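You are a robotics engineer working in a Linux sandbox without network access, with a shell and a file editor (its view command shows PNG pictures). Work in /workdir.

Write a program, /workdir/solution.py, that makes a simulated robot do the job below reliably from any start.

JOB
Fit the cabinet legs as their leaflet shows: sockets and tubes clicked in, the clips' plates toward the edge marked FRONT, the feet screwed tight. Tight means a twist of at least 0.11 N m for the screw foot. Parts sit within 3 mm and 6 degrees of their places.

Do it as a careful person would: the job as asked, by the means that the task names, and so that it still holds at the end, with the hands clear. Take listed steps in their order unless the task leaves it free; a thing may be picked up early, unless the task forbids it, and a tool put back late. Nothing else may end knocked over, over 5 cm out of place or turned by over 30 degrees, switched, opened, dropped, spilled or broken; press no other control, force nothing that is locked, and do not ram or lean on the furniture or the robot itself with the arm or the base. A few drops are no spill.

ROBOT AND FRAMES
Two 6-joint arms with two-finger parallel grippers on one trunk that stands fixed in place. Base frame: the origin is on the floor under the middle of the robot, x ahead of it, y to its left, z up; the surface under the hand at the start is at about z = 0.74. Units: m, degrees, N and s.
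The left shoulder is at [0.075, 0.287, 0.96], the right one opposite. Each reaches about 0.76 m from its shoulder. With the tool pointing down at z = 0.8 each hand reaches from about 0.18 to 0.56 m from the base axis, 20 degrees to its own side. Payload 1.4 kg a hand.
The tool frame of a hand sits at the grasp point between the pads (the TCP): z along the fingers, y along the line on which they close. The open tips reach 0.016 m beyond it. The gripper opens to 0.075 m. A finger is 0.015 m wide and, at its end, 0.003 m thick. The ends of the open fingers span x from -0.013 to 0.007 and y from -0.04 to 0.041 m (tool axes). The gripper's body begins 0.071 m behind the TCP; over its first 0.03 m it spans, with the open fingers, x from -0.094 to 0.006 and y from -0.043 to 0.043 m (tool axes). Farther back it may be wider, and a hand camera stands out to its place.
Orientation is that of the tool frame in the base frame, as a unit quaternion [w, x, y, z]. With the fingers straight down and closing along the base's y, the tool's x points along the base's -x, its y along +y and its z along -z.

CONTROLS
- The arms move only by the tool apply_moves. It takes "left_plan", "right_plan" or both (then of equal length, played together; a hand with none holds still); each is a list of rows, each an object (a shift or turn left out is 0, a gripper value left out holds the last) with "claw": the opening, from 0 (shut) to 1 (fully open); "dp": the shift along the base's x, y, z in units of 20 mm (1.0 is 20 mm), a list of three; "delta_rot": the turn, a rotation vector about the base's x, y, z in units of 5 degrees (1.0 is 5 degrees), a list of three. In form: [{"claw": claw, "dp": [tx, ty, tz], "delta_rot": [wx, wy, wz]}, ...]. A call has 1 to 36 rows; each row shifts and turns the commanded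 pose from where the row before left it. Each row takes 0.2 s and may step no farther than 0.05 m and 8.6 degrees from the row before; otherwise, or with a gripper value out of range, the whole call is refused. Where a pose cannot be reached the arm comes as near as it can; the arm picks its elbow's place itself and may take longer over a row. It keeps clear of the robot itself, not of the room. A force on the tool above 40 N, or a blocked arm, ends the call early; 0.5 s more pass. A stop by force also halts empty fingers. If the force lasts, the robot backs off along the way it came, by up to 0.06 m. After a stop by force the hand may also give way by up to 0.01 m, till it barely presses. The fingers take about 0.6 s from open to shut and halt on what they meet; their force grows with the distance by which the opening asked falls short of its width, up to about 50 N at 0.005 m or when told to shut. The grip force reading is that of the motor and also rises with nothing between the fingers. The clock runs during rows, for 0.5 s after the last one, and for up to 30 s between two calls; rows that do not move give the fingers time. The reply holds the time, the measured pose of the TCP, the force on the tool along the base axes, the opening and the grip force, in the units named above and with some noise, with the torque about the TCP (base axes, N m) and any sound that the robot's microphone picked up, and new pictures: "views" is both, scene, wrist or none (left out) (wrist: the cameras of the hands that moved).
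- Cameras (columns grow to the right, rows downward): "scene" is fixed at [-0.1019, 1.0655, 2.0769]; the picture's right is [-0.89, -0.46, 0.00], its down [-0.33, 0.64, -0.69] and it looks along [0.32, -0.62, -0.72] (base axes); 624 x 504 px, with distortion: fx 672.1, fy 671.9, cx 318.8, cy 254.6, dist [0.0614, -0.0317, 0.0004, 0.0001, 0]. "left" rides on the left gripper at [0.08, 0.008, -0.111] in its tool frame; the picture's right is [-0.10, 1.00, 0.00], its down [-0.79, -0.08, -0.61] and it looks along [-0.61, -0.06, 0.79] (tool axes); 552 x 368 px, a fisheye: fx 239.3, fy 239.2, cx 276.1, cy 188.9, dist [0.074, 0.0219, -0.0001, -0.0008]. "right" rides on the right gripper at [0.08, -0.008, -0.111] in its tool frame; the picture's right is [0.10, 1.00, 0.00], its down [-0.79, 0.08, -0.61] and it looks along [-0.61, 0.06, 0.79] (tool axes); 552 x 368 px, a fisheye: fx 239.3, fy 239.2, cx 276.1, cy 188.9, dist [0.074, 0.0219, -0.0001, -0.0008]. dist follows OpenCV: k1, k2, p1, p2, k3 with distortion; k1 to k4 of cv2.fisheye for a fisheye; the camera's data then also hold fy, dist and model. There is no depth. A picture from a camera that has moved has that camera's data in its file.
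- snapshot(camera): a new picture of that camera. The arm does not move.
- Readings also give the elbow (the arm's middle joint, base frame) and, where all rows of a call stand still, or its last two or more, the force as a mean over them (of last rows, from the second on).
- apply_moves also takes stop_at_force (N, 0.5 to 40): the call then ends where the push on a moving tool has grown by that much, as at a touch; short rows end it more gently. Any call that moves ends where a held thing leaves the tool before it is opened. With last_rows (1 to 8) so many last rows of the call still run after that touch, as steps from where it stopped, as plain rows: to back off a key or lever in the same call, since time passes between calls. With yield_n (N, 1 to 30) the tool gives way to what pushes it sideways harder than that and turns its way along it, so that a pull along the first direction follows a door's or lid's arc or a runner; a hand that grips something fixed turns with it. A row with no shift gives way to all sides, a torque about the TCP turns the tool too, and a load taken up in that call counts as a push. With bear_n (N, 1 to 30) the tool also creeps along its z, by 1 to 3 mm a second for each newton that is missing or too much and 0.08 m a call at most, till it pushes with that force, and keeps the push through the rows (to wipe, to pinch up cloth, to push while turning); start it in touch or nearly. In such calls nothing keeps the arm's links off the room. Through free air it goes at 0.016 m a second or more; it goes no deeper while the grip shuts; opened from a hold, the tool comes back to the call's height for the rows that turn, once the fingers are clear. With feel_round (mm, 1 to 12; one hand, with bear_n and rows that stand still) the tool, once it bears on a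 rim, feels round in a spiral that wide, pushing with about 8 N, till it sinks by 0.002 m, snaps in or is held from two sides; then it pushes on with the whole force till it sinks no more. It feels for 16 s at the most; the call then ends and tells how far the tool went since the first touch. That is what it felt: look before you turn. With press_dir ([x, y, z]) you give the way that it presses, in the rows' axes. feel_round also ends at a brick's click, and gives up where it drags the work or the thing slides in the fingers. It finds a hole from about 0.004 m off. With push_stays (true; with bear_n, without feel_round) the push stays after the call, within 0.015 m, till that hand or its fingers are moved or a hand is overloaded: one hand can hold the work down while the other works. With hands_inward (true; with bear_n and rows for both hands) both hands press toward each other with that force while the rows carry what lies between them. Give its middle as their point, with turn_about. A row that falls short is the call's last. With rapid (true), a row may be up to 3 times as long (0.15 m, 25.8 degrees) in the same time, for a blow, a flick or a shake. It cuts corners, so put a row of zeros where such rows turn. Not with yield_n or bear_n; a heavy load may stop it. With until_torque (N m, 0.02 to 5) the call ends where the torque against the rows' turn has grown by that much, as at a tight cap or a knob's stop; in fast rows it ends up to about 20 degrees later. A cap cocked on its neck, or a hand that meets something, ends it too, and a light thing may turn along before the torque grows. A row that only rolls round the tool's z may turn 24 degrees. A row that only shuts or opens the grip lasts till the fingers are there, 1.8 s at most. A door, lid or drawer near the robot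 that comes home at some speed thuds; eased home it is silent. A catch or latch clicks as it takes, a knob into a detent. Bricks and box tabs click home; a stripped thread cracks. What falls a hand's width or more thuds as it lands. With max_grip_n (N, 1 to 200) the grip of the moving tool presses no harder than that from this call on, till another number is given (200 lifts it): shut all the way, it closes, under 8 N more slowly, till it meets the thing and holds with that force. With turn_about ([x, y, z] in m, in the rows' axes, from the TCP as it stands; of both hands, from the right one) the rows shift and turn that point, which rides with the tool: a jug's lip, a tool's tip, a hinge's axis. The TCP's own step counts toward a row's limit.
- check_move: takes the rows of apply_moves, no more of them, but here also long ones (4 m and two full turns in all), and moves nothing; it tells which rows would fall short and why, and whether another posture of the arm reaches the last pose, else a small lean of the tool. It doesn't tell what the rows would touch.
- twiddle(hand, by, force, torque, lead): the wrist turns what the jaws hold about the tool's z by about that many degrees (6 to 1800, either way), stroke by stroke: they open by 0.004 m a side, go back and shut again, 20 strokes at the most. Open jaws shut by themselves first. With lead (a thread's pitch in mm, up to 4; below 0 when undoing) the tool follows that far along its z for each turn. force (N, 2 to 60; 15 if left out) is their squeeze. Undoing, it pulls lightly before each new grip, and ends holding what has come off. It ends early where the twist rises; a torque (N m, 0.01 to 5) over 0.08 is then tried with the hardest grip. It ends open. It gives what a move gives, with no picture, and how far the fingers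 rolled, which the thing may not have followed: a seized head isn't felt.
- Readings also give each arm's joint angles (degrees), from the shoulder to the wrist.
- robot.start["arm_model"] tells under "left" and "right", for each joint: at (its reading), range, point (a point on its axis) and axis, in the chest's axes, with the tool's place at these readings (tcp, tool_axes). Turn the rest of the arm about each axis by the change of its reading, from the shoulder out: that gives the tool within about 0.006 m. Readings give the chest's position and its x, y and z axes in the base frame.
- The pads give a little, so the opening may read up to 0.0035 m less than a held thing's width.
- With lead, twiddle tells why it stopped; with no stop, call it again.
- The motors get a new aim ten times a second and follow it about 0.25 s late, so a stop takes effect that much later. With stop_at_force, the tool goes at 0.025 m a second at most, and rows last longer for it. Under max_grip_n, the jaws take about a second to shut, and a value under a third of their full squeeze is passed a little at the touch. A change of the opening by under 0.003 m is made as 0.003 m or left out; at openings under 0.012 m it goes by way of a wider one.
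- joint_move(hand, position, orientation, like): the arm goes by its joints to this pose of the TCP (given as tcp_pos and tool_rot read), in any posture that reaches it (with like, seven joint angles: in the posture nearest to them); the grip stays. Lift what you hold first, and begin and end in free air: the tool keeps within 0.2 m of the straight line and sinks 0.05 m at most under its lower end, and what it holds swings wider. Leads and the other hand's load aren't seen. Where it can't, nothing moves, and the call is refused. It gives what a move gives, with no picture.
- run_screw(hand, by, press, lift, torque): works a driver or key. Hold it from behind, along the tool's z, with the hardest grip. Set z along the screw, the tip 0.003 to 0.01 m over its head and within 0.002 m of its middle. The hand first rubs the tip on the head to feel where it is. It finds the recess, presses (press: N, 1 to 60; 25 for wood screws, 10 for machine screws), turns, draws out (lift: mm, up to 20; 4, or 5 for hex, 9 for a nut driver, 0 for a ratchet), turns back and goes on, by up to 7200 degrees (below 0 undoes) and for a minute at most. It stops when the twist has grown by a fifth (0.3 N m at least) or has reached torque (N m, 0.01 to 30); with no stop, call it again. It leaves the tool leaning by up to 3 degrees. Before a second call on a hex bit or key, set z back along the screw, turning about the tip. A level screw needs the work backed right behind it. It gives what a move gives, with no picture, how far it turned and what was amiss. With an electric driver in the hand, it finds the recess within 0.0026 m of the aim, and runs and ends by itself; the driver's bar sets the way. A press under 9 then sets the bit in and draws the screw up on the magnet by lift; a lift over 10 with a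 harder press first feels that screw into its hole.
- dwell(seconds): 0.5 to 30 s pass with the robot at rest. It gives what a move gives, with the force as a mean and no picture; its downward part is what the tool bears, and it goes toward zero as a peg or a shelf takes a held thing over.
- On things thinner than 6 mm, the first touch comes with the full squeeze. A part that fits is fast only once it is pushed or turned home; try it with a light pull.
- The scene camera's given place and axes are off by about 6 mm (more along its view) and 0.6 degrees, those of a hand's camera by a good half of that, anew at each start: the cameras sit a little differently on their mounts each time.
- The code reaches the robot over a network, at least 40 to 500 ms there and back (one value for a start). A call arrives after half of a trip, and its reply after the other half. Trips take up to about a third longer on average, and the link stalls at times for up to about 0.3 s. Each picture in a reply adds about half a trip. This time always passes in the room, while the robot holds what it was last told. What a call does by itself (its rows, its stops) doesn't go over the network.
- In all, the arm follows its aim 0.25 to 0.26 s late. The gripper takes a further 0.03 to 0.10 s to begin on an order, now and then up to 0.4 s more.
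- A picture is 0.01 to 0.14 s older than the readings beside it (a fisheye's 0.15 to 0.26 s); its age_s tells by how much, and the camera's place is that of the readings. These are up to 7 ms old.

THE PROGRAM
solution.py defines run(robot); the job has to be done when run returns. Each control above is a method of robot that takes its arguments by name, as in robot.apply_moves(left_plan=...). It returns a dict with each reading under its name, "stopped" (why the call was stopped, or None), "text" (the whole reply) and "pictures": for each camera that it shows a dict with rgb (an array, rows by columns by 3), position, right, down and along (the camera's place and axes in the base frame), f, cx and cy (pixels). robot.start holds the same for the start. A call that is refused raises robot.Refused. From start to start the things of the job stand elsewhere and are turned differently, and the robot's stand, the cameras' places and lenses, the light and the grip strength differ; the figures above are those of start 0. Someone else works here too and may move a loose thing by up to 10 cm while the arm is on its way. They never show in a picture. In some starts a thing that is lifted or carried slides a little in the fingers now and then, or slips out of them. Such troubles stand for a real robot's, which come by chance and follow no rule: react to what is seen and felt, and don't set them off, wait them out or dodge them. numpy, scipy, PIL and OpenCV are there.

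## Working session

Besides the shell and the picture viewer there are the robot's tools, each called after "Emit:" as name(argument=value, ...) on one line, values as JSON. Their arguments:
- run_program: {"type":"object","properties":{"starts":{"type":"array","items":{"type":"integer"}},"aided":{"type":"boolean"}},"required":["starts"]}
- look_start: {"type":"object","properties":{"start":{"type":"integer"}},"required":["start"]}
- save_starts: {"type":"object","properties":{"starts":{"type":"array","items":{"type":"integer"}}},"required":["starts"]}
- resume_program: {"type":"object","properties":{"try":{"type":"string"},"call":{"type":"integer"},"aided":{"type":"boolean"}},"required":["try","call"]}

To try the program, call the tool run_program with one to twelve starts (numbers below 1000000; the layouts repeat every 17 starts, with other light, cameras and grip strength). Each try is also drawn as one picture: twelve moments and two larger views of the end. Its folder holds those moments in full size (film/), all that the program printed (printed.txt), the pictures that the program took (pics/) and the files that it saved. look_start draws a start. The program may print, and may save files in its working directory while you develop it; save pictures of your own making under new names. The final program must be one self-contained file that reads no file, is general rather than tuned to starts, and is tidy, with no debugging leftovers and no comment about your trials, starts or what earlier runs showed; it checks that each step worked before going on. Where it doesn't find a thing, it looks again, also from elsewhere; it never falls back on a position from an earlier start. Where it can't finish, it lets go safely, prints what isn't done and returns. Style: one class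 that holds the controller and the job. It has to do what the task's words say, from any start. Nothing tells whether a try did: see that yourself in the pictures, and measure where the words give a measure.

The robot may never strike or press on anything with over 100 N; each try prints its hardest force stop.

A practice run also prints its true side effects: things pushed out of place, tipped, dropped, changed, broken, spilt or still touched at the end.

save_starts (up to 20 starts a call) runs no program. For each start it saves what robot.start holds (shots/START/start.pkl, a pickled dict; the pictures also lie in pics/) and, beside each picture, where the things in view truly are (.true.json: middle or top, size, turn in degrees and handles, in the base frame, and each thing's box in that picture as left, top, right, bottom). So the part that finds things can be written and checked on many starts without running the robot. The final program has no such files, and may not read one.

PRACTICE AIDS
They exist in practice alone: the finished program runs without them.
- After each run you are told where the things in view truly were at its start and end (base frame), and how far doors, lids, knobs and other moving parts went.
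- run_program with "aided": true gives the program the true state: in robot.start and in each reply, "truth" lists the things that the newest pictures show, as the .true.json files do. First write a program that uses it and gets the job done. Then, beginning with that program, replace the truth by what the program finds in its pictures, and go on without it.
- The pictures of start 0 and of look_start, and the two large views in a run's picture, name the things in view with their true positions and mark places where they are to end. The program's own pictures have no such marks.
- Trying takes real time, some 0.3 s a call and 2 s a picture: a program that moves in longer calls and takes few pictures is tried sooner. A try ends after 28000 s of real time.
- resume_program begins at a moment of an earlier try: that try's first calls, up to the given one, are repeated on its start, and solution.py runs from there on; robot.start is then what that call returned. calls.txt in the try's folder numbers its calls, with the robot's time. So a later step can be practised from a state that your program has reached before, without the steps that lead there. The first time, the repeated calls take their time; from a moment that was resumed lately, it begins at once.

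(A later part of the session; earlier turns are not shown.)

```bash
cd /workdir && cat src/c3_find.py src/c4_plan.py
```

```text
from src.colour import *


class LegFitter:

    # ------------------------------------------------------------ finding things

    def worth(self, view, points):
        """How well a picture shows the points, and their pixels."""
        local = apply(inverse(view.pose).astype(points.dtype), points)
        pixels, far = project(view.lens, local), np.linalg.norm(local, axis=-1)
        steep = np.clip(4 * ((view.pose[2, 3] - points[..., 2]) / far - 0.3), 0, 1)
        return (sample(view.blind, pixels) < 0.5) * np.minimum(1, 0.3 / far) ** 2 * steep, pixels

    def best_views(self, views, thing, count):
        points = apply(thing.pose, SURFACES[thing.kind][::3])
        worth = np.array([self.worth(view, points)[0].mean() for view in views])
        return [views[i] for i in np.argsort(-worth)[:count] if worth[i] > 0.1]

    def contour(self, view, thing, others, pegs=False):
        """Points of a thing's outline that a picture should show, the image's normals there, and which are rings."""
        camera, eye = inverse(view.pose), view.pose[:3, 3]
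        solids = [box((-170.2, 170.2), (-118.3, 118.3), (-0.5, 0))] if thing.kind == "panel" else SOLIDS[thing.kind]
        step = 0.006 if thing.kind in ("panel", "block") else 0.0025
        points, along, away, inner = outline(solids, RINGS.get(thing.kind, []), apply(inverse(thing.pose), eye), step)
        keep = points[:, 2] > 0.0089 if thing.kind == "socket" and not pegs else np.full(len(points), True)
        keep &= points[:, 2] < 0.0089 if pegs else True
        points, along, away = (apply(thing.pose, p) for p in (points, points + 1e-4 * along, points + 0.002 * away))
        pixels, along_px, away_px = (project(view.lens, apply(camera, p)) for p in (points, along, away))
        normals = unit(along_px - pixels)[:, ::-1] * [1, -1]
        normals *= np.sign(((away_px - pixels) * normals).sum(1))[:, None]
        keep &= sample(view.blind, pixels) < 0.5
        for other in others:
            if other is not thing and np.linalg.norm(other.pose[:2, 3] - thing.pose[:2, 3]) < 0.3:
                local = inverse(other.pose)
                hit = first_hit(SOLIDS[other.kind], apply(local, eye), (away - eye) @ local[:3, :3].T)
                keep &= hit > np.where((COLOUR[other.kind] == COLOUR[thing.kind]) & ~inner, 1e6, 0.995)
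        return points[keep], normals[keep], inner[keep]

    def fit(self, things, views, spread, about=None, others=(), span=6, within=1.0):
        """The rigid move that best lays the things' outlines on the pictures' edges, and the share of them
        that then lie on an edge. The spread says how far it may shift and turn, in the given frame.
        Besides, all edges may lie a little in or out, and each of several pictures a little aside."""
        about = frame(things[0].pose[:3, 3]) if about is None else about
        spread = np.concatenate([spread, [0.25], np.full(2 * len(views), 0.8 * (len(views) > 1))]) + 1e-9
        x, support, hessian = np.zeros(len(spread)), 0.0, np.diag(spread ** -2)
        for spans in ((span, span / 2 + 1), (3, 2, 2)):
            move = about @ twist(x[:6]) @ inverse(about)
            moved = [SimpleNamespace(kind=thing.kind, pose=move @ thing.pose) for thing in things]
            contours = [(i, COLOUR[thing.kind], *self.contour(view, thing, moved + list(others)))
                        for i, view in enumerate(views) for thing in moved]
            near = [np.linalg.norm(contour[2][:, :2] - about[:2, 3], axis=1) < within for contour in contours]
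            contours = [(i, colour, *(a[k] for a in arrays)) for (i, colour, *arrays), k in zip(contours, near)
                        if k.sum() > 3]
            for width in spans if contours else ():
                moves = about @ twist(x[:6] + np.vstack([np.zeros(6), 1e-5 * np.eye(6)])) @ inverse(move @ about)
                hessian, gradient, met = np.diag(spread ** -2), -x / spread ** 2, []
                for i, colour, points, normals, inner in contours:
                    view, jacobian = views[i], np.zeros((len(points), len(x)))
                    pixels = project(view.lens, apply(inverse(view.pose) @ moves, points))
                    jacobian[:, :6] = ((pixels[1:] - pixels[0]) * normals).sum(-1).T / 1e-5
                    jacobian[:, 6], jacobian[:, 7 + 2 * i:9 + 2 * i] = ~inner, normals
                    pixels = pixels[0] + (jacobian[:, 6:] @ x[6:])[:, None] * normals
                    offsets, strength = edge_offsets(view.edges[colour], pixels, normals, width)
                    if inner.any():
                        offsets[inner], strength[inner] = edge_offsets(view.edges["light"], pixels[inner],
                                                                       normals[inner], width)
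                    strength = np.clip(strength / 0.25, 0, 1)
                    weight = strength ** 2 / (1 + (3 * offsets / width) ** 2) ** 2
                    hessian += jacobian.T @ (weight[:, None] * jacobian)
                    gradient += jacobian.T @ (weight * offsets)
                    met.append(strength * np.exp(-0.5 * (offsets / 0.7) ** 2))
                x = x + np.linalg.solve(hessian, gradient)
                support = np.concatenate(met).sum() / (sum(map(len, met)) + 10)
        self.fitted_by = x[:7], np.sqrt(np.diag(np.linalg.inv(hessian)))[:7]  # DBG
        return about @ twist(x[:6]) @ inverse(about), support

    def match(self, thing, views, spread, about=None):
        """Moves a thing to where the pictures show it, if need be from some way off; tells how well it fits there."""
        others = [other for other in self.things() if other is not thing]
        move, support = self.fit([thing], views, spread, about, others, 5)
        if support < 0.55:
            move, support = max((move, support), self.fit([thing], views, 2.5 * np.array(spread), about, others, 14),
                                key=lambda result: result[1])
        if support > 0.3:
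            thing.pose = move @ thing.pose
        return support

    def refine(self, thing, views, others=(), lean=0.03):
        """Fits a loose thing to the pictures that show it best; tells how well it fits."""
        views = self.best_views(views, thing, 8)
        middle = frame(apply(thing.pose, SURFACES[thing.kind].mean(0)))
        heading_counts = thing.kind in ("clip", "block") or abs(thing.pose[2, 2]) < 0.95
        move, support = self.fit([thing], views, [0.005, 0.005, 0.001, lean, lean, 0.15 * heading_counts], middle,
                                 [other for other in others if other is not thing])
        thing.pose, thing.support = move @ thing.pose, support * min(1.0, len(views) / 3)
        return thing.support

    def votes(self, views):
        """For each point, the share of the pictures that show each colour there, and the pictures' weight."""
        total, weight = np.zeros(SPACE.shape[:-1] + (len(COLOURS),), np.float32), np.zeros(SPACE.shape[:-1], np.float32)
        for view in views:
            near = self.worth(view, SPACE[:, :, 0])[0] + self.worth(view, SPACE[:, :, -1])[0] > 0.2
            worth, pixels = self.worth(view, SPACE[near])
            total[near] += worth[..., None] / 255 * sample(view.masks, pixels)
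            weight[near] += worth
        return total / (weight[..., None] + 0.05), weight

    def map_table(self, votes, weight):
        """Works out the table's outline from where its colour shows at its height."""
        green = ndimage.binary_opening((votes[:, :, 0, -1] > 0.6) & (weight[:, :, 0] > 0.5), iterations=2)
        self.table = ConvexHull(MAP[green][:, :2]).equations

    def on_table(self, points):
        """How far inside the table's outline points lie."""
        return -(points[..., :2] @ self.table[:, :2].T + self.table[:, 2]).max(-1)

    def proposals(self, kind, votes):
        """Poses in which a thing's shape matches the votes for its colour, the best first."""
        filled = np.clip((votes[..., COLOURS.index(COLOUR[kind])] - 0.45) / 0.45, 0, 1)
        filled *= self.on_table(SPACE[:, :, :1]) > -0.005
        half = int(np.ptp(SURFACES[kind], axis=0).max() * 0.75 / CELL) + 3
        cells = CELL * (np.moveaxis(np.mgrid[-half:half + 1, -half:half + 1, :SPACE.shape[2]], 0, -1) + UP / 2)
        over = distance(SOLIDS["panel"], apply(inverse(self.panel), SPACE[:, :, 1])) < 0
        filled[over] = np.pad(filled[over][:, 3:-1] * 0.4 + filled[over][:, 4:] * 0.6, ((0, 0), (0, 4)))
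        found = []
        for rest, count in RESTS[kind]:
            poses, scores = turn(z=np.arange(count) * 2 * np.pi / count) @ rest, []
            for pose in poses:
                depth = distance(SOLIDS[kind], apply(inverse(pose), cells))
                inside, shell = depth < 0, (depth > 0.004) & (depth < 0.011)
                kernel = (inside / inside.sum() - 0.8 * shell / shell.sum()).astype(np.float32)
                scores.append(sum(cv2.filter2D(filled[:, :, z], -1, kernel[:, :, z])
                                  for z in np.flatnonzero(kernel.any((0, 1)))))
            scores = np.array(scores)
            peaks = (scores == ndimage.maximum_filter(scores, (max(count // 3, 1), 7, 7), mode="wrap")) & (scores > 0.45)
            for i, a, b in np.argwhere(peaks):
                place = SPACE[a, b, 0, :2].astype(float)
                found.append(SimpleNamespace(kind=kind, pose=shift(*place, PANEL_TOP if over[a, b] else TABLE) @ poses[i], score=scores[i, a, b]))
        return sorted(found, key=lambda thing: -thing.score)

    def overlap(self, a, b):
        """Whether two things would lie in each other."""
        if np.linalg.norm(a.pose[:3, 3] - b.pose[:3, 3]) > 0.25:
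            return False
        if {a.kind, b.kind} == {"foot", "block"}:
            foot, block = (a, b) if a.kind == "foot" else (b, a)
            return distance(SOLIDS["block"], apply(inverse(block.pose) @ foot.pose, [0, 0, 0.031])) < 0
        return any(distance(SOLIDS[p.kind], apply(inverse(p.pose) @ q.pose, CORES[q.kind])).min() < -0.003
                   for p, q in ((a, b), (b, a)))

    def missing(self, kind):
        present = self.things() + [load for load in self.held.values() if load]
        return COUNTS[kind] - sum(thing.kind == kind for thing in present)

    def find_things(self, views, votes):
        """Adds the missing things that the pictures show to the loose ones."""
        def fits_in(thing):
            return self.missing(thing.kind) and not any(self.overlap(thing, other) for other in self.things())

        old = len(self.loose)
        for kinds in (["block"], ORDER):
            found = [thing for kind in filter(self.missing, kinds)
                     for thing in list(filter(fits_in, self.proposals(kind, votes)))[:120]]
            for least in (0.55, 0.4):
                found = [thing for thing in found if fits_in(thing) and self.refine(thing, views, self.things()) > 0.25]
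                for thing in sorted(found, key=lambda thing: -thing.support):
                    if thing.support > least and fits_in(thing):
                        self.loose.append(thing)
        for thing in self.loose[old:]:
            self.refine(thing, views, self.things(), lean=0.06)
            if thing.kind == "socket":
                self.find_pegs(thing, self.best_views(views, thing, 20), self.things())

    def find_pegs(self, socket, views, others, trust=0.0):
        """Turns a socket about its axis to where the pictures show its pegs, or leaves it if they show
        them less plainly than it is trusted."""
        turns, scores = np.arange(-45, 45, 1.5) * DEG, []
        for angle in turns:
            trial, met = SimpleNamespace(kind="socket", pose=socket.pose @ turn(z=angle)), [np.zeros(5)]
            for view in views:
                points, normals, _ = self.contour(view, trial, [other for other in others if other is not socket], True)
                if len(points):
                    offsets, strength = edge_offsets(view.edges["grey"], self.worth(view, points)[1], normals, 2)
                    met.append(np.clip(strength / 0.25, 0, 1) * np.exp(-0.5 * offsets ** 2))
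            scores.append(np.concatenate(met).mean())
        scores = ndimage.gaussian_filter1d(scores, 1.0, mode="wrap")
        self.peg_scores = scores  # DBG
        socket.pose = socket.pose @ turn(z=turns[np.argmax(scores + trust * np.exp(-0.5 * (turns / (7 * DEG)) ** 2))])

    def map_heights(self, votes, weight):
        """Maps the pale things that are not part of the job, and all that the pictures have not shown to be free."""
        white, green = votes[..., COLOURS.index("white")], votes[..., COLOURS.index("green")]
        known = np.any([distance(SOLIDS[thing.kind], apply(inverse(thing.pose), SPACE[:, :, :10:3])).min(2)
                        < (0.012 if thing.kind in PARTS else 0.025) for thing in self.things()], axis=0)
        unknown = ~known & (self.on_table(MAP) > 0.01)
        tops = (((white > 0.55) & (green < 0.2) & (weight > 0.8))[:, :, :13] * np.arange(1, 14)).max(2) * unknown
        labels, _ = ndimage.label(ndimage.binary_closing(tops > 0, iterations=2))
        large = (labels > 0) & (np.bincount(labels.ravel())[labels] > 14)
        heights = TABLE + large * (CELL * ndimage.maximum_filter(tops, 7) + 0.018)
        hidden = ((green[:, :, 0] < 0.3) & unknown) | (weight[:, :, 0] < 0.2)
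        hidden = ndimage.binary_opening(np.pad(hidden, 8, "edge"), np.ones((13, 13)))[8:-8, 8:-8]
        heights[hidden] = np.where(MAP[hidden][:, 0] > self.panel[0, 3] + 0.12, 1.05, 0.83)
        self.set_heights(heights)

    def assembly(self):
        return [thing for thing in self.things() if not any(thing is other for other in self.loose)]

    def assembly_on(self, panel):
        return [SimpleNamespace(kind=thing.kind, pose=panel @ inverse(self.panel) @ thing.pose) for thing in self.assembly()]

    def track_panel(self, views, others=()):
        """Follows the loose panel, with what is fitted to it; gives its pose as the pictures show it, or None."""
        panel = self.panel
        for span in (9, 4):
            move, support = self.fit(self.assembly_on(panel), views, [0.008, 0.008, 0.002, 0.007, 0.007, 0.04],
                                     others=self.loose + list(others), span=span)
            panel = move @ panel
        self.log("panel", round(support, 2), (untwist(inverse(self.panel) @ panel) * [1e3, 1e3, 1e3, 57, 57, 57]).round(1))  # DBG
        if support < 0.4:
            return None
        self.panel = shift(*panel[:2, 3], PANEL_TOP) @ turn(z=heading(panel))
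        return panel

    def regain_panel(self, views, votes):
        """Finds the panel by its colour after it has been moved."""
        white = (votes[:, :, 3, COLOURS.index("white")] > 0.5).astype(np.float32)
        cells = CELL * np.moveaxis(np.mgrid[-45:46, -45:46, -1:0], 0, -1)[:, :, 0]
        near, before, best = np.linalg.norm(MAP - self.panel[:3, 3], axis=-1) < 0.15, self.panel, -np.inf
        for yaw in heading(before) + np.arange(-45, 46, 2) * DEG:
            depth = distance(SOLIDS["panel"], apply(turn(z=-yaw), cells))
            kernel = (depth <= 0) * 1.0 - (depth > 0) * (depth < 0.015)
            scores = cv2.filter2D(white, -1, kernel) * near
            if scores.max() > best:
                best, self.panel = scores.max(), shift(*MAP[scores == scores.max()][0, :2], PANEL_TOP) @ turn(z=yaw)
        if self.track_panel(views) is None:
            self.panel = before

    def notice(self, view):
        """Gives up the loose things in whose place a picture shows the bare table."""
        for thing in list(self.loose):
            middle = SURFACES[thing.kind].mean(0)
            worth, pixels = self.worth(view, apply(thing.pose, CORES[thing.kind] * 0.8 + 0.2 * middle))
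            colours = dict(zip(COLOURS, worth / 255 @ sample(view.masks, pixels) / (worth.sum() + 1e-6)))
            if worth.mean() > 0.5 and colours[COLOUR[thing.kind]] < 0.15 and colours["green"] > 0.7:
                self.log("gone", thing.kind, thing.pose[:3, 3], colours)  # DBG
                self.forget(thing)

    def forget(self, thing):
        self.loose = [other for other in self.loose if other is not thing]
        self.doubtful = thing.pose[:3, 3]

    def search(self):
        """Looks over the table, first where something was lost, till all things are placed again."""
        place, self.doubtful, views = self.doubtful, None, []
        for radius, count in ((0.17, 6), (0.3, 5), (1.0, 9)):
            ground = MAP[::6, ::6].reshape(-1, 3)
            ground = ground[(self.on_table(ground) > 0) & (np.linalg.norm(ground - place, axis=1) < radius)
                            & (np.abs(ground[:, 1] - self.middle()) < 0.55) & (ground[:, 0] < 0.74)]
            for hand in [HANDS[int(place[1] < -0.02)]] if radius < 0.2 else HANDS:
                near = ground[np.linalg.norm(ground - ARM_BASE[hand], axis=1) < 0.72]
                views += self.look_around(hand, near, count, views) if len(near) else []
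            votes, _ = self.votes(views)
            if self.best_views(views, self.assembly()[0], 1) and self.track_panel(views) is None:
                self.regain_panel(views, votes)
            for thing in list(self.loose):
                trial = SimpleNamespace(kind=thing.kind, pose=thing.pose)
                others = [other for other in self.things() if other is not thing]
                if len(self.best_views(views, thing, 3)) == 3:
                    if self.refine(trial, views, others) > 0.4:
                        thing.pose = trial.pose
                    else:
                        self.forget(thing)
            self.find_things(views, votes)
            self.doubtful = None
            self.log("search", radius, len(views), {kind: self.missing(kind) for kind in COUNTS})  # DBG
            if not any(map(self.missing, ORDER)):
                return
from src.colour import *


class LegFitter:

    # ------------------------------------------------------------ planning grasps

    def seat(self, kind, leg):
        """A part's place in the panel's frame."""
        return shift(*LEGS[leg], PARTS[kind].seat)

    def strain(self, hand, tools, gap, things, rise=RISE):
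        """How awkward it is to work at each pose and to rise from it; inf where that cannot be done."""
        cost = np.full(len(tools), np.inf)
        reach = np.minimum(self.reach(hand, tools), self.reach(hand, shift(z=rise) @ tools))
        able = np.flatnonzero((reach > 3 * DEG) & (tools[:, 2, 2] < -0.4))
        if len(able):
            able = able[self.clearance(hand, tools[able], gap, things) > 0.0015]
        if len(able):
            room = self.clearance(hand, shift(z=0.007) @ tools[able], gap, things)
            cost[able] = ((np.maximum(0.012 - room, 0) / 0.005) ** 2 + (np.maximum(12 * DEG - reach[able], 0) / 0.15) ** 2
                          + 1 + tools[able, 2, 2])
        return cost

    def fitting_strain(self, hand, kind, leg, grasps):
        """The same for fitting a part in each grasp."""
        part, tools = PARTS[kind], self.panel @ self.seat(kind, leg) @ grasps
        lean, (least, best, most) = np.arctan2(-tools[:, 2, 0], -tools[:, 2, 2]), part.leans
        cost, able = np.full(len(tools), np.inf), (lean > least) & (lean < most)
        cost[able] = self.strain(hand, tools[able], part.width + SLACK, self.things(), part.entry + 0.022)
        arm = link_frames(hand, np.nan_to_num(backward(hand, tools)))[3][:, :3, 3] - tools[:, :3, 3]
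        return cost + ((lean - best) / (22 * DEG)) ** 2 + 4 * (1 - unit(arm)[:, 2])

    def family_strains(self, kind, strain):
        """For each hand and family of grasps, the least of what strain(hand, grasps) gives."""
        grasps, families = GRASPS[kind]
        least = np.full((2, families.max() + 1), np.inf)
        for row, hand in zip(least, HANDS):
            np.minimum.at(row, families, strain(hand, grasps))
        return least

    def stations(self, kind, count):
        """Free places where a part could be put down, for the other hand or for a new grasp."""
        places = self.random.uniform([0.22, self.middle() - 0.4, TABLE], [0.56, self.middle() + 0.35, TABLE], (600, 3))
        places[::2] = apply(self.panel, self.random.uniform([-0.075, -0.08, 0], [0.075, 0.08, 0], (300, 3)))
        ring = apply(turn(z=np.arange(8) * np.pi / 4), [[0.04, 0, 0.018], [0.02, 0, 0.018], [0.055, 0, 0.018]])
        room = self.room(places[:, None] + ring.reshape(-1, 3), self.things()).min(1)
        places = places[(room > 0.012) & (self.on_table(places) > 0.07)][:count]
        rests = [rest for rest, _ in RESTS[kind] if apply(rest, SURFACES[kind])[:, 2].min() < 0.001]
        if all(thing.pose[2, 2] > 0.95 for thing in self.loose if thing.kind == kind):
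            rests = rests[:1]
        return np.array([frame(place) @ turn(z=self.random.uniform(-np.pi, np.pi)) @ rests[i % 3 and i % len(rests)]
                         for i, place in enumerate(places)]).reshape(-1, 4, 4)

    def plan(self, kind, leg, count):
        """Chooses the part, hand and grasp that lead best to a leg's seat, by way of stations if need be."""
        grasps, families = GRASPS[kind]
        gap, things, stations = PARTS[kind].width + SLACK, self.things(), self.stations(kind, count)
        fitting = self.family_strains(kind, lambda hand, g: self.fitting_strain(hand, kind, leg, g))
        handling = np.array([self.family_strains(kind, lambda hand, g: self.strain(hand, pose @ g, gap, things))
                             for pose in stations]).reshape((-1,) + fitting.shape)
        holding = fitting
        for _ in range(4):
            onward = (handling + holding).min((1, 2)) + np.where(stations[:, 2, 2] > 0.95, 2.0, 4.0)
            holding = np.minimum(fitting, (handling + onward[:, None, None]).min(0, initial=np.inf))
        best = None
        for thing, (side, hand) in itertools.product(self.loose, enumerate(HANDS)):
            if thing.kind == kind:
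                others = [other for other in things if other is not thing]
                cost = self.strain(hand, thing.pose @ grasps, gap, others) + holding[side, families]
                cost += 1.5 * getattr(thing, "tries", 0) * self.random.random(len(cost))
                if cost.min() < (best.cost if best else np.inf):
                    best = SimpleNamespace(cost=cost.min(), thing=thing, hand=hand, grasp=grasps[cost.argmin()],
                                           stations=stations, onward=onward)
        return best

    def alike(self, kind):
        """The turns after which a part looks the same."""
        return turn(z=np.arange(PARTS[kind].symmetry) * 2 * np.pi / PARTS[kind].symmetry)

    def best_fitting(self, hand, leg):
        """The cost of fitting the held part as it is held, and the turn about its axis that is best for it."""
        load = self.held[hand]
        turns = self.alike(load.kind)
        cost = self.fitting_strain(hand, load.kind, leg, turns @ inverse(load.grasp))
        return cost.min(), turns[cost.argmin()]

    def best_stations(self, hand, stations, onwards):
        """Costs and poses for putting the held part down, the best first."""
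        load = self.held[hand]
        turns, choices = self.alike(load.kind), []
        for pose, onward in zip(stations, np.minimum(onwards, 50)):
            cost = self.strain(hand, pose @ turns @ inverse(load.grasp), PARTS[load.kind].width + SLACK, self.things())
            if np.isfinite(cost.min()):
                choices.append((cost.min() + onward, pose @ turns[cost.argmin()]))
        return sorted(choices, key=lambda choice: choice[0])

    def longest_stroke(self, leg):
        """The hand that can turn a foot farthest in one go, and the grasps that it passes through, clockwise."""
        part, best = PARTS["foot"], (0, None, None)
        others = [thing for thing in self.things() if thing.kind != "foot" or not self.at_leg(thing, leg)]
        for hand, lean in itertools.product(HANDS, np.arange(-10, 51, 10) * DEG):
            grasps = tool_pose(part.height * UP, -STROKE_STEP * np.arange(90), lean) @ shift(-0.001, 0, -part.beyond)
            strain = self.strain(hand, self.panel @ self.seat("foot", leg) @ grasps, part.width + SLACK, others, 0.05)
            runs, _ = ndimage.label(strain < 1.2)
            if runs.any():
                run = np.flatnonzero(runs == 1 + np.bincount(runs)[1:].argmax())[:30]
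                if len(run) * np.cos(lean) ** 2 > max(best[0], 2):
                    best = len(run) * np.cos(lean) ** 2, hand, grasps[run]
        return best[1:]

    def at_leg(self, thing, leg):
        return np.linalg.norm(apply(inverse(self.panel), thing.pose[:3, 3])[:2] - LEGS[leg]) < 0.01
```

```bash
cd /workdir && cat src/c5_handle.py
```

```text
from src.colour import *


class LegFitter:

    # ------------------------------------------------------------ handling parts

    def holding(self, hand, kind):
        return abs(self.gap(hand) - PARTS[kind].width + 0.001) < 0.0035

    def between_pads(self, kind, grasp):
        """The frame at the pads' touch on a held part: y the way they close, z along the part."""
        axis = unit(grasp[:3, 2] * [1, 0, 1])
        return frame(apply(grasp, PARTS[kind].height * UP) * [1, 0, 1], np.c_[np.cross([0, 1, 0], axis), [0, 1, 0], axis])

    def take(self, hand, thing):
        """Shuts the fingers on a part, which centres it between them; tells whether they hold it."""
        self.grip(hand, PARTS[thing.kind].grip)
        grasp = inverse(self.tool(hand)) @ thing.pose
        pads = self.between_pads(thing.kind, grasp)
        grasp = frame(pads[:3, 3], aligning(grasp[:3, 2], pads[:3, 2]) @ grasp[:3, :3])
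        if self.holding(hand, thing.kind):
            self.held[hand] = SimpleNamespace(kind=thing.kind, grasp=grasp @ shift(z=-PARTS[thing.kind].height))
        return self.held[hand] is not None

    def let_go(self, hand, kind):
        self.open(hand, PARTS[kind].width + SLACK)
        self.rise(hand, 0.07 if kind == "clip" else RISE)

    def carried(self, hand, view):
        return SimpleNamespace(kind=self.held[hand].kind, pose=view.tool @ self.held[hand].grasp)

    def measure_load(self, hand, view, pegs=False):
        """Measures how a part sits in the fingers; tells whether the picture shows it there."""
        load, part = self.held[hand], self.carried(hand, view)
        spread = [0.0015, 0.001, 0.0015, 0.008, 0.04, 0.06 * (load.kind == "clip")]
        support = self.match(part, [view], spread, view.tool @ self.between_pads(load.kind, load.grasp))
        self.log("load", round(support, 2), self.change(view.tool @ load.grasp, part.pose))  # DBG
        if support > 0.4:
            if load.kind == "socket" and pegs:
                before = part.pose  # DBG
                self.find_pegs(part, [view], self.things(), 0.12)
                self.log("pegs %.2f %.1f" % (self.peg_scores.max(), heading(inverse(before) @ part.pose) / DEG))  # DBG
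            load.grasp = inverse(view.tool) @ part.pose
        self.keep(view, [part], pegs=True)  # DBG
        return support > 0.4

    def still_held(self, hand):
        """Tells whether the hand has its part; if that has slipped out, the hand draws back."""
        if self.held[hand] and not self.holding(hand, self.held[hand].kind):
            self.show(hand, "LOST")  # DBG
            self.doubtful = self.tool(hand)[:3, 3] * [1, 1, 0] + TABLE * UP
            self.held[hand] = None
            self.rise(hand)
            self.open(hand)
        return self.held[hand] is not None

    def lower(self, hand, goal):
        """Brings the open fingers down round a part; tells whether they got there."""
        self.settle(hand, shift(z=0.025) @ goal, 0.0012)
        self.glide(hand, goal, step=0.007)
        self.log("lowered", ((self.tool(hand) - goal)[:3, 3] * 1e3).round(1))  # DBG
        return np.linalg.norm(self.tool(hand)[:3, 3] - goal[:3, 3]) < 0.0045

    def rise(self, hand, height=RISE):
        if not self.glide(hand, shift(z=height) @ self.tool(hand)):
            self.trim(hand)

    def pick(self, plan):
        """Picks up a loose part and measures it in the fingers; tells whether the hand has it."""
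        hand, thing = plan.hand, plan.thing
        thing.tries = getattr(thing, "tries", 0) + 1
        self.open(hand, PARTS[thing.kind].width + SLACK)
        if not self.travel(hand, shift(z=RISE) @ thing.pose @ plan.grasp):
            return False
        view = self.look(hand)
        self.notice(view)
        before = thing.pose  # DBG
        turning = 0.1 * (thing.kind == "clip" or abs(thing.pose[2, 2]) < 0.95)
        support = self.match(thing, [view], [0.003, 0.003, 0.0007, 0.005, 0.005, turning])
        self.log("pick", hand, thing.kind, thing.pose[:3, 3], round(support, 2), self.change(before, thing.pose))  # DBG
        self.keep(view, [thing])  # DBG
        if support < 0.35:
            self.forget(thing)
        if self.doubtful is not None:
            return False
        if not (self.lower(hand, thing.pose @ plan.grasp) and self.take(hand, thing)):
            self.show(hand, "PICK FAILED")  # DBG
            self.let_go(hand, thing.kind)
            self.forget(thing)
            return False
        self.loose = [other for other in self.loose if other is not thing]
        self.rise(hand)
        if self.still_held(hand) and not self.measure_load(hand, self.look(hand), pegs=True):
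            self.show(hand, "UNSEEN LOAD")  # DBG
            self.glide(hand, shift(z=0.002) @ thing.pose @ plan.grasp, step=0.004)
            self.let_go(hand, thing.kind)
            self.forget(thing)
        return self.held[hand] is not None

    def carry(self, hand, pose):
        """Takes the held part to a pose and measures it again; gives the picture, or None."""
        arrived = self.travel(hand, pose @ inverse(self.held[hand].grasp))
        if not (self.still_held(hand) and arrived):
            return None
        view = self.look(hand)
        self.measure_load(hand, view)
        return view

    def put_down(self, hand, pose):
        """Sets the held part down in this pose; tells whether it stands there."""
        kind = self.held[hand].kind
        if self.carry(hand, shift(z=0.02) @ pose) is None:
            return False
        goal = pose @ inverse(self.held[hand].grasp)
        self.settle(hand, shift(z=0.005) @ goal, 0.0012)
        self.glide(hand, shift(z=-0.002) @ goal, step=0.003)
        self.state(hand, pose, "put")  # DBG
        if not self.still_held(hand):
            return False
        self.loose.append(SimpleNamespace(kind=kind, pose=pose))
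        self.let_go(hand, kind)
        return True

    def unload(self, hand):
        """Puts down what a hand still holds: at a free place if there is a way to one, else on what is under it."""
        if self.still_held(hand):
            stations = self.stations(self.held[hand].kind, 200)
            for _, pose in self.best_stations(hand, stations, np.zeros(len(stations)))[:12]:
                if self.held[hand] and self.put_down(hand, pose):
                    return
        if self.still_held(hand):
            kind, depth = self.held[hand].kind, self.tool(hand)[2, 3] - TABLE
            self.follow(hand, [shift(z=-depth) @ self.aim[hand]], stop_at_force=15)
            self.doubtful = self.tool(hand)[:3, 3] * [1, 1, 0] + TABLE * UP
            self.let_go(hand, kind)

    # ------------------------------------------------------------ fitting parts

    def sight_leg(self, hand, leg, view, others=()):
        """Follows the panel, and then a leg in particular; gives the panel's pose as seen there, or None."""
        others = list(others) + ([self.carried(hand, view)] if self.held[hand] else [])
        panel = self.track_panel([view], others)
        if panel is None:
            self.log("PANEL UNSEEN")  # DBG
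            self.keep(view, self.assembly(), half=150, k=1)  # DBG
            self.doubtful = self.panel[:3, 3]
            return None
        move, support = self.fit(self.assembly_on(panel), [view], [0.0007, 0.0007, 0.0004, 0.002, 0.002, 0.002],
                                 panel @ shift(*LEGS[leg]), self.loose + others, 3, 0.06)
        self.log("local", round(support, 2), self.change(panel @ shift(*LEGS[leg]), move @ panel @ shift(*LEGS[leg])))  # DBG
        self.keep(view, self.assembly_on(move @ panel), others=others, at=apply(self.panel, [*LEGS[leg], 0.03]), half=75, k=2)  # DBG
        return move @ panel

    def misfit(self, hand, leg):
        """Looks how high the held part is over its seat, how it is turned, and how far aside it is
        if it stands on the rim."""
        if not self.still_held(hand):
            return None
        kind, view = self.held[hand].kind, self.look(hand)
        panel = self.sight_leg(hand, leg, view) if self.measure_load(hand, view) else None
        if panel is None:
            return None
        part = self.carried(hand, view).pose
        miss, sight = (part - panel @ self.seat(kind, leg))[:3, 3], (part - view.pose)[:3, 3]
        aside = miss + sight * (PARTS[kind].entry - miss[2]) / sight[2]
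        self.log("   MISFIT", kind, (miss * 1e3).round(1), (aside[:2] * 1e3).round(1), "%.1f" % (wrap(heading(inverse(panel) @ part), np.pi / 2) / DEG))  # DBG
        return SimpleNamespace(height=miss[2], aside=aside[:2], yaw=heading(inverse(panel) @ part))

    def offer(self, hand, leg, spin):
        """Sets the held part into the mouth of its place; gives how far it has still to go, or None."""
        kind = self.held[hand].kind
        part = PARTS[kind]
        view = self.carry(hand, shift(z=part.entry + 0.015) @ self.panel @ self.seat(kind, leg) @ spin)
        panel = view and self.sight_leg(hand, leg, view)
        if panel is None or np.isinf(self.fitting_strain(hand, kind, leg, (spin @ inverse(self.held[hand].grasp))[None])):
            return None
        seat, aside = panel @ self.seat(kind, leg) @ spin, np.zeros(2)
        for attempt, yaw in enumerate((0, 0, 0, 3, -3, 6, -6, 0)):
            start = (shift(*aside, part.entry + 0.003) @ seat @ turn(z=yaw * DEG * (kind == "socket"))
                     @ inverse(self.held[hand].grasp))
            self.settle(hand, start)
            self.state(hand, seat, "start")  # DBG
            self.glide(hand, shift(z=-0.011) @ start, step=0.002)
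            self.state(hand, seat, "offered")  # DBG
            miss = self.misfit(hand, leg)
            if miss and miss.height < part.entry - 0.002:
                return miss
            self.rise(hand, 0.012)
            if miss is None:
                return None
            aside += self.random.normal(0, 0.0004 * (attempt > 1), 2) - 0.7 * np.clip(miss.aside, -0.003, 0.003)

    def push_home(self, hand, leg, miss):
        """Pushes harder and harder till the part clicks or is seen on its seat; tells whether it got there."""
        kind, self.heard = self.held[hand].kind, ""
        axis = frame((self.tool(hand) @ self.held[hand].grasp)[:3, 3])
        goal = axis @ shift(z=-miss.height) @ turn(z=-miss.yaw * (kind == "clip")) @ inverse(axis) @ self.tool(hand)
        for force in (6, 12, 18, 24, 29, 34):
            stopped = self.glide(hand, goal, force, step=0.004)
            self.state(hand, axis @ shift(z=-miss.height), "push %d" % force) if miss else None  # DBG
            home = "snap" in self.heard
            if not home and (stopped or force >= (18 if kind == "clip" else 34)):
                miss = self.misfit(hand, leg)
                home = bool(miss) and miss.height < 0.0012
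            if home or stopped or not miss:
                break
        self.glide(hand, shift(z=0.003) @ self.tool(hand))
        return home

    def inspect(self, hand, kind, leg):
        """Looks how a fitted part sits; gives its pose as seen, or None."""
        seat, view = self.fitted.pop((kind, leg)), self.look(hand)
        panel = self.sight_leg(hand, leg, view, [SimpleNamespace(kind=kind, pose=self.panel @ seat)])
        if panel is None:
            self.fitted[kind, leg] = seat
            return None
        part = SimpleNamespace(kind=kind, pose=panel @ seat)
        support = self.match(part, [view], [0.0003, 0.0003, 0.004, 0.005, 0.005, 0.1 * (kind == "clip")])
        self.fitted[kind, leg] = self.on_axis(kind, leg, inverse(panel) @ part.pose)
        self.log("INSPECT", kind, leg, round(support, 2), self.change(panel @ self.seat(kind, leg), part.pose))  # DBG
        self.keep(view, [part], others=self.assembly_on(panel))  # DBG
        if support < 0.35:
            self.doubtful = self.panel[:3, 3]
            return None
        return panel @ self.fitted[kind, leg]

    def on_axis(self, kind, leg, pose):
        return shift(*LEGS[leg], pose[2, 3]) @ turn(z=heading(pose) * (kind == "clip"))

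    def install(self, hand, leg, spin):
        """Sets the held part into its place and, but for a foot, pushes it home."""
        kind = self.held[hand].kind
        miss = self.offer(hand, leg, spin)
        if miss is None:
            return
        if kind != "foot" and not self.push_home(hand, leg, miss) and kind != "clip":
            self.rise(hand, PARTS[kind].entry + 0.01)
        elif self.still_held(hand):
            self.fitted[kind, leg] = shift(z=THREAD * (kind == "foot")) @ self.seat(kind, leg)
            self.let_go(hand, kind)
            self.inspect(hand, kind, leg)
        self.still_held(hand)

    def reach_for(self, hand, kind, leg, grasp):
        """Brings the open fingers round a part that is in its place; gives the part's pose, or None."""
        self.open(hand, PARTS[kind].width + SLACK)
        if not self.travel(hand, shift(z=0.07 if kind == "clip" else RISE) @ self.panel @ self.fitted[kind, leg] @ grasp):
            return None
        pose = self.inspect(hand, kind, leg)
        if pose is None or self.lower(hand, pose @ grasp):
            return pose
        self.let_go(hand, kind)

    def reseat(self, kind, leg):
        """Grips a part that is in its place but not home, and pushes it again."""
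        seat, grasps = self.fitted.pop((kind, leg)), GRASPS[kind][0]
        costs = np.array([self.fitting_strain(hand, kind, leg, grasps) for hand in HANDS])
        side, best = np.unravel_index(np.argmin(costs + self.random.random(costs.shape)), costs.shape)
        hand, self.fitted[kind, leg] = HANDS[side], seat
        pose = self.reach_for(hand, kind, leg, grasps[best]) if np.isfinite(costs.min()) else None
        self.log("RESEAT", kind, leg, hand, pose is not None)  # DBG
        if pose is None:
            return
        if self.take(hand, SimpleNamespace(kind=kind, pose=pose)):
            del self.fitted[kind, leg]
            miss = self.misfit(hand, leg)
            self.fitted[kind, leg] = self.seat(kind, leg) if miss and self.push_home(hand, leg, miss) else seat
        self.let_go(hand, kind)
        self.inspect(hand, kind, leg)

    def stroke(self, hand, tools, heights, grip, push):
        """Grips a foot and turns it through the tool's poses, near its seat step by step till it resists.
        Gives the last step and whether it resisted; the fingers open before anything can turn it back."""
        self.settle(hand, tools[1], 0.0015)
        free, step, resistance = self.reply[hand + "_torque"][2], 1, 0.0
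        self.grip(hand, grip)
        ahead = tools[2:][heights[2:] > 0.0012]
        if len(ahead) and self.holding(hand, "foot"):
            self.steer(hand, ahead, push, until_torque=0.3)
            step = np.argmin(np.linalg.norm(tools[:, :3, 1] - self.tool(hand)[:3, 1], axis=1))
        seen = []  # DBG
        while step + 1 < len(tools) and resistance < 0.35 and self.holding(hand, "foot"):
            step += 1
            if self.steer(hand, tools[step][None], push):
                break
            resistance = max(resistance + self.reply[hand + "_torque"][2] - free - 0.1, 0)
            seen.append(self.reply[hand + "_torque"][2])  # DBG
        self.log("   TURN h %.1f" % (heights[0] * 1e3), step * 8, "free", free, self.reply[hand + "_torque"][2], seen, self.reply[hand + "_force"], resistance >= 0.35 or None)  # DBG
        self.open(hand, PARTS["foot"].width + SLACK)
        return step, resistance >= 0.35

    def screw(self, leg):
        """Turns a foot stroke by stroke, till it is down and resists two grips running."""
        hand, grasps = self.longest_stroke(leg)
        foot = hand and self.reach_for(hand, "foot", leg, grasps[0])
        if foot is None:
            return
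        angles = STROKE_STEP * np.maximum(np.arange(len(grasps)) - 1, 0)
        self.log("stroke", hand, round(angles[-1] / DEG), round(np.arctan2(-grasps[0, 2, 0], -grasps[0, 2, 2]) / DEG))  # DBG
        resisted, seated = False, 0.0
        for count in range(6 + int(11 * np.pi / angles[-1])):
            height = self.height("foot", leg)
            drops = np.minimum(PITCH * angles / (2 * np.pi), max(height, 0))
            push = min(4 + 2 * count, 12) if height > THREAD - 0.0015 else 2
            step, resists = self.stroke(hand, shift(z=-drops) @ foot @ grasps, height - drops,
                                        min(15 + 1.5 * max(seated - 3, 0), 30), push)
            self.fitted["foot", leg] = self.fitted["foot", leg] @ shift(z=-drops[step])
            if self.steer(hand, shift(z=-drops[step]) @ foot @ grasps[step::-1]):
                break
            self.trim(hand)
            foot = self.inspect(hand, "foot", leg)
            if foot is None:
                break
            down = self.height("foot", leg) < 0.002
            if down and resists and resisted and angles[step] < 50 * DEG:
                self.tight.add(leg)
                break
            resisted, seated = resists, seated + down * angles[step]
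        self.let_go(hand, "foot")

    # ------------------------------------------------------------ the job

    def height(self, kind, leg):
        """How far a fitted part was last seen over its seat."""
        return self.fitted[kind, leg][2, 3] - PARTS[kind].seat

    def done(self, kind, leg):
        if (kind, leg) not in self.fitted or self.height(kind, leg) > 0.002:
            return False
        if kind == "clip":
            return abs(heading(self.fitted[kind, leg])) < 3.5 * DEG
        return kind != "foot" or leg in self.tight

    def undone(self, kind):
        """The legs that still want work on a part, the farthest first."""
        legs = [leg for leg in range(COUNTS[kind]) if not self.done(kind, leg)]
        return sorted(legs, key=lambda leg: -apply(self.panel, [*LEGS[leg], 0])[0])

    def bring(self, kind, leg):
        """Picks up a part, and fits it or puts it where it can be grasped better; tells whether there was a way."""
        plan = self.plan(kind, leg, 45) or self.plan(kind, leg, 150)
        self.log("plan", kind, leg, plan and "%s %.1f %.0f" % (plan.hand, plan.cost, np.arctan2(-plan.grasp[2, 0], -plan.grasp[2, 2]) / DEG))  # DBG
        if plan is None or not self.pick(plan):
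            return plan is not None
        hand = plan.hand
        stations = self.best_stations(hand, plan.stations, plan.onward)
        for _ in range(2):
            cost, spin = self.best_fitting(hand, leg) if self.held[hand] else (np.inf, None)
            if cost < (stations[0][0] if stations else np.inf) and self.doubtful is None:
                self.install(hand, leg, spin)
        for pose in [pose for _, pose in stations[:8]] + [plan.thing.pose]:
            if self.held[hand]:
                self.put_down(hand, pose)
        self.unload(hand)
        return True

    def fit_all(self, kind):
        """Works on the parts of one kind till all are home; tells whether they are."""
        setbacks = 0
        for _ in range(10 * COUNTS[kind]):
            if self.doubtful is not None:
                self.search()
            legs = self.undone(kind)
            if not legs or setbacks > 5:
                break
            leg = legs[setbacks % len(legs)]
            if (kind, leg) in self.fitted:
                self.screw(leg) if kind == "foot" else self.reseat(kind, leg)
            elif not self.bring(kind, leg):
                setbacks += 1
                if self.missing(kind):
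                    self.doubtful = self.panel[:3, 3]
        return not self.undone(kind)

    def prepare(self):
        """Finds the panel, calibrates both arms against it, and finds the parts and what else is on the table."""
        if not self.find_panel():
            return False
        for hand in HANDS:
            if not self.calibrate(hand):
                return False
            self.survey(hand)
        for hand in HANDS * 2:
            if self.face_front():
                break
            ends = np.vstack([apply(side, LABEL) for side in (self.panel, self.panel @ turn(z=np.pi))])
            list(self.look_around(hand, ends, 3))
        else:
            return False
        self.balance_colours()
        votes, weight = self.votes(self.views)
        self.map_table(votes, weight)
        self.find_things(self.views, votes)
        self.map_heights(votes, weight)
        self.views = []
        self.log("found", {kind: self.missing(kind) for kind in COUNTS}, [round(float(t.support), 2) for t in self.loose])  # DBG
        if any(map(self.missing, ORDER)):
            self.doubtful = self.panel[:3, 3]
        return True

    def review(self):
        """Looks at the legs from both sides, and measures all fitted parts once more."""
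        points = apply(self.panel, np.c_[LEGS, [0.04] * 4])
        views = [view for hand in HANDS for view in self.look_around(hand, points, 4)]
        panel = self.track_panel(views)
        if panel is None:
            return
        parts = self.assembly_on(panel)
        for (kind, leg), part in zip(list(self.fitted), parts[1:]):
            spread = [0.001, 0.001, 0.003, 0.005, 0.005, 0.1 * (kind == "clip")]
            move, support = self.fit([part], self.best_views(views, part, 5), spread, others=[
                other for other in parts + self.loose if other is not part])
            self.log("REVIEW", kind, leg, round(support, 2), self.change(panel @ self.seat(kind, leg), move @ part.pose))  # DBG
            if support > 0.45:
                self.fitted[kind, leg] = self.on_axis(kind, leg, inverse(panel) @ move @ part.pose)

    def leave(self):
        """Lets go of all, takes the hands clear and says what is not done."""
        for hand in HANDS:
            self.unload(hand)
            if self.gap(hand) < 0.04:
                self.open(hand)
            if not self.park(hand):
                self.rise(hand, 0.06)
                self.park(hand)
        self.log("END", {kind: self.undone(kind) for kind in ORDER})  # DBG
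        left = [f"{kind} of the {LEG_NAMES[leg]} leg" for kind in ORDER for leg in range(COUNTS[kind])
                if not self.done(kind, leg)]
        print("Not done: " + ", ".join(left) if left else "All four legs are fitted and tight.")

    def run(self):
        try:
            if not self.prepare():
                print("The panel or its front edge was not found.")
            elif all(self.fit_all(kind) for kind in ORDER):
                self.review()
                all(self.fit_all(kind) for kind in ORDER)
        except self.robot.Refused as refusal:
            print("A call was refused:", refusal)
        self.leave()


def run(robot):
    LegFitter(robot).run()
```

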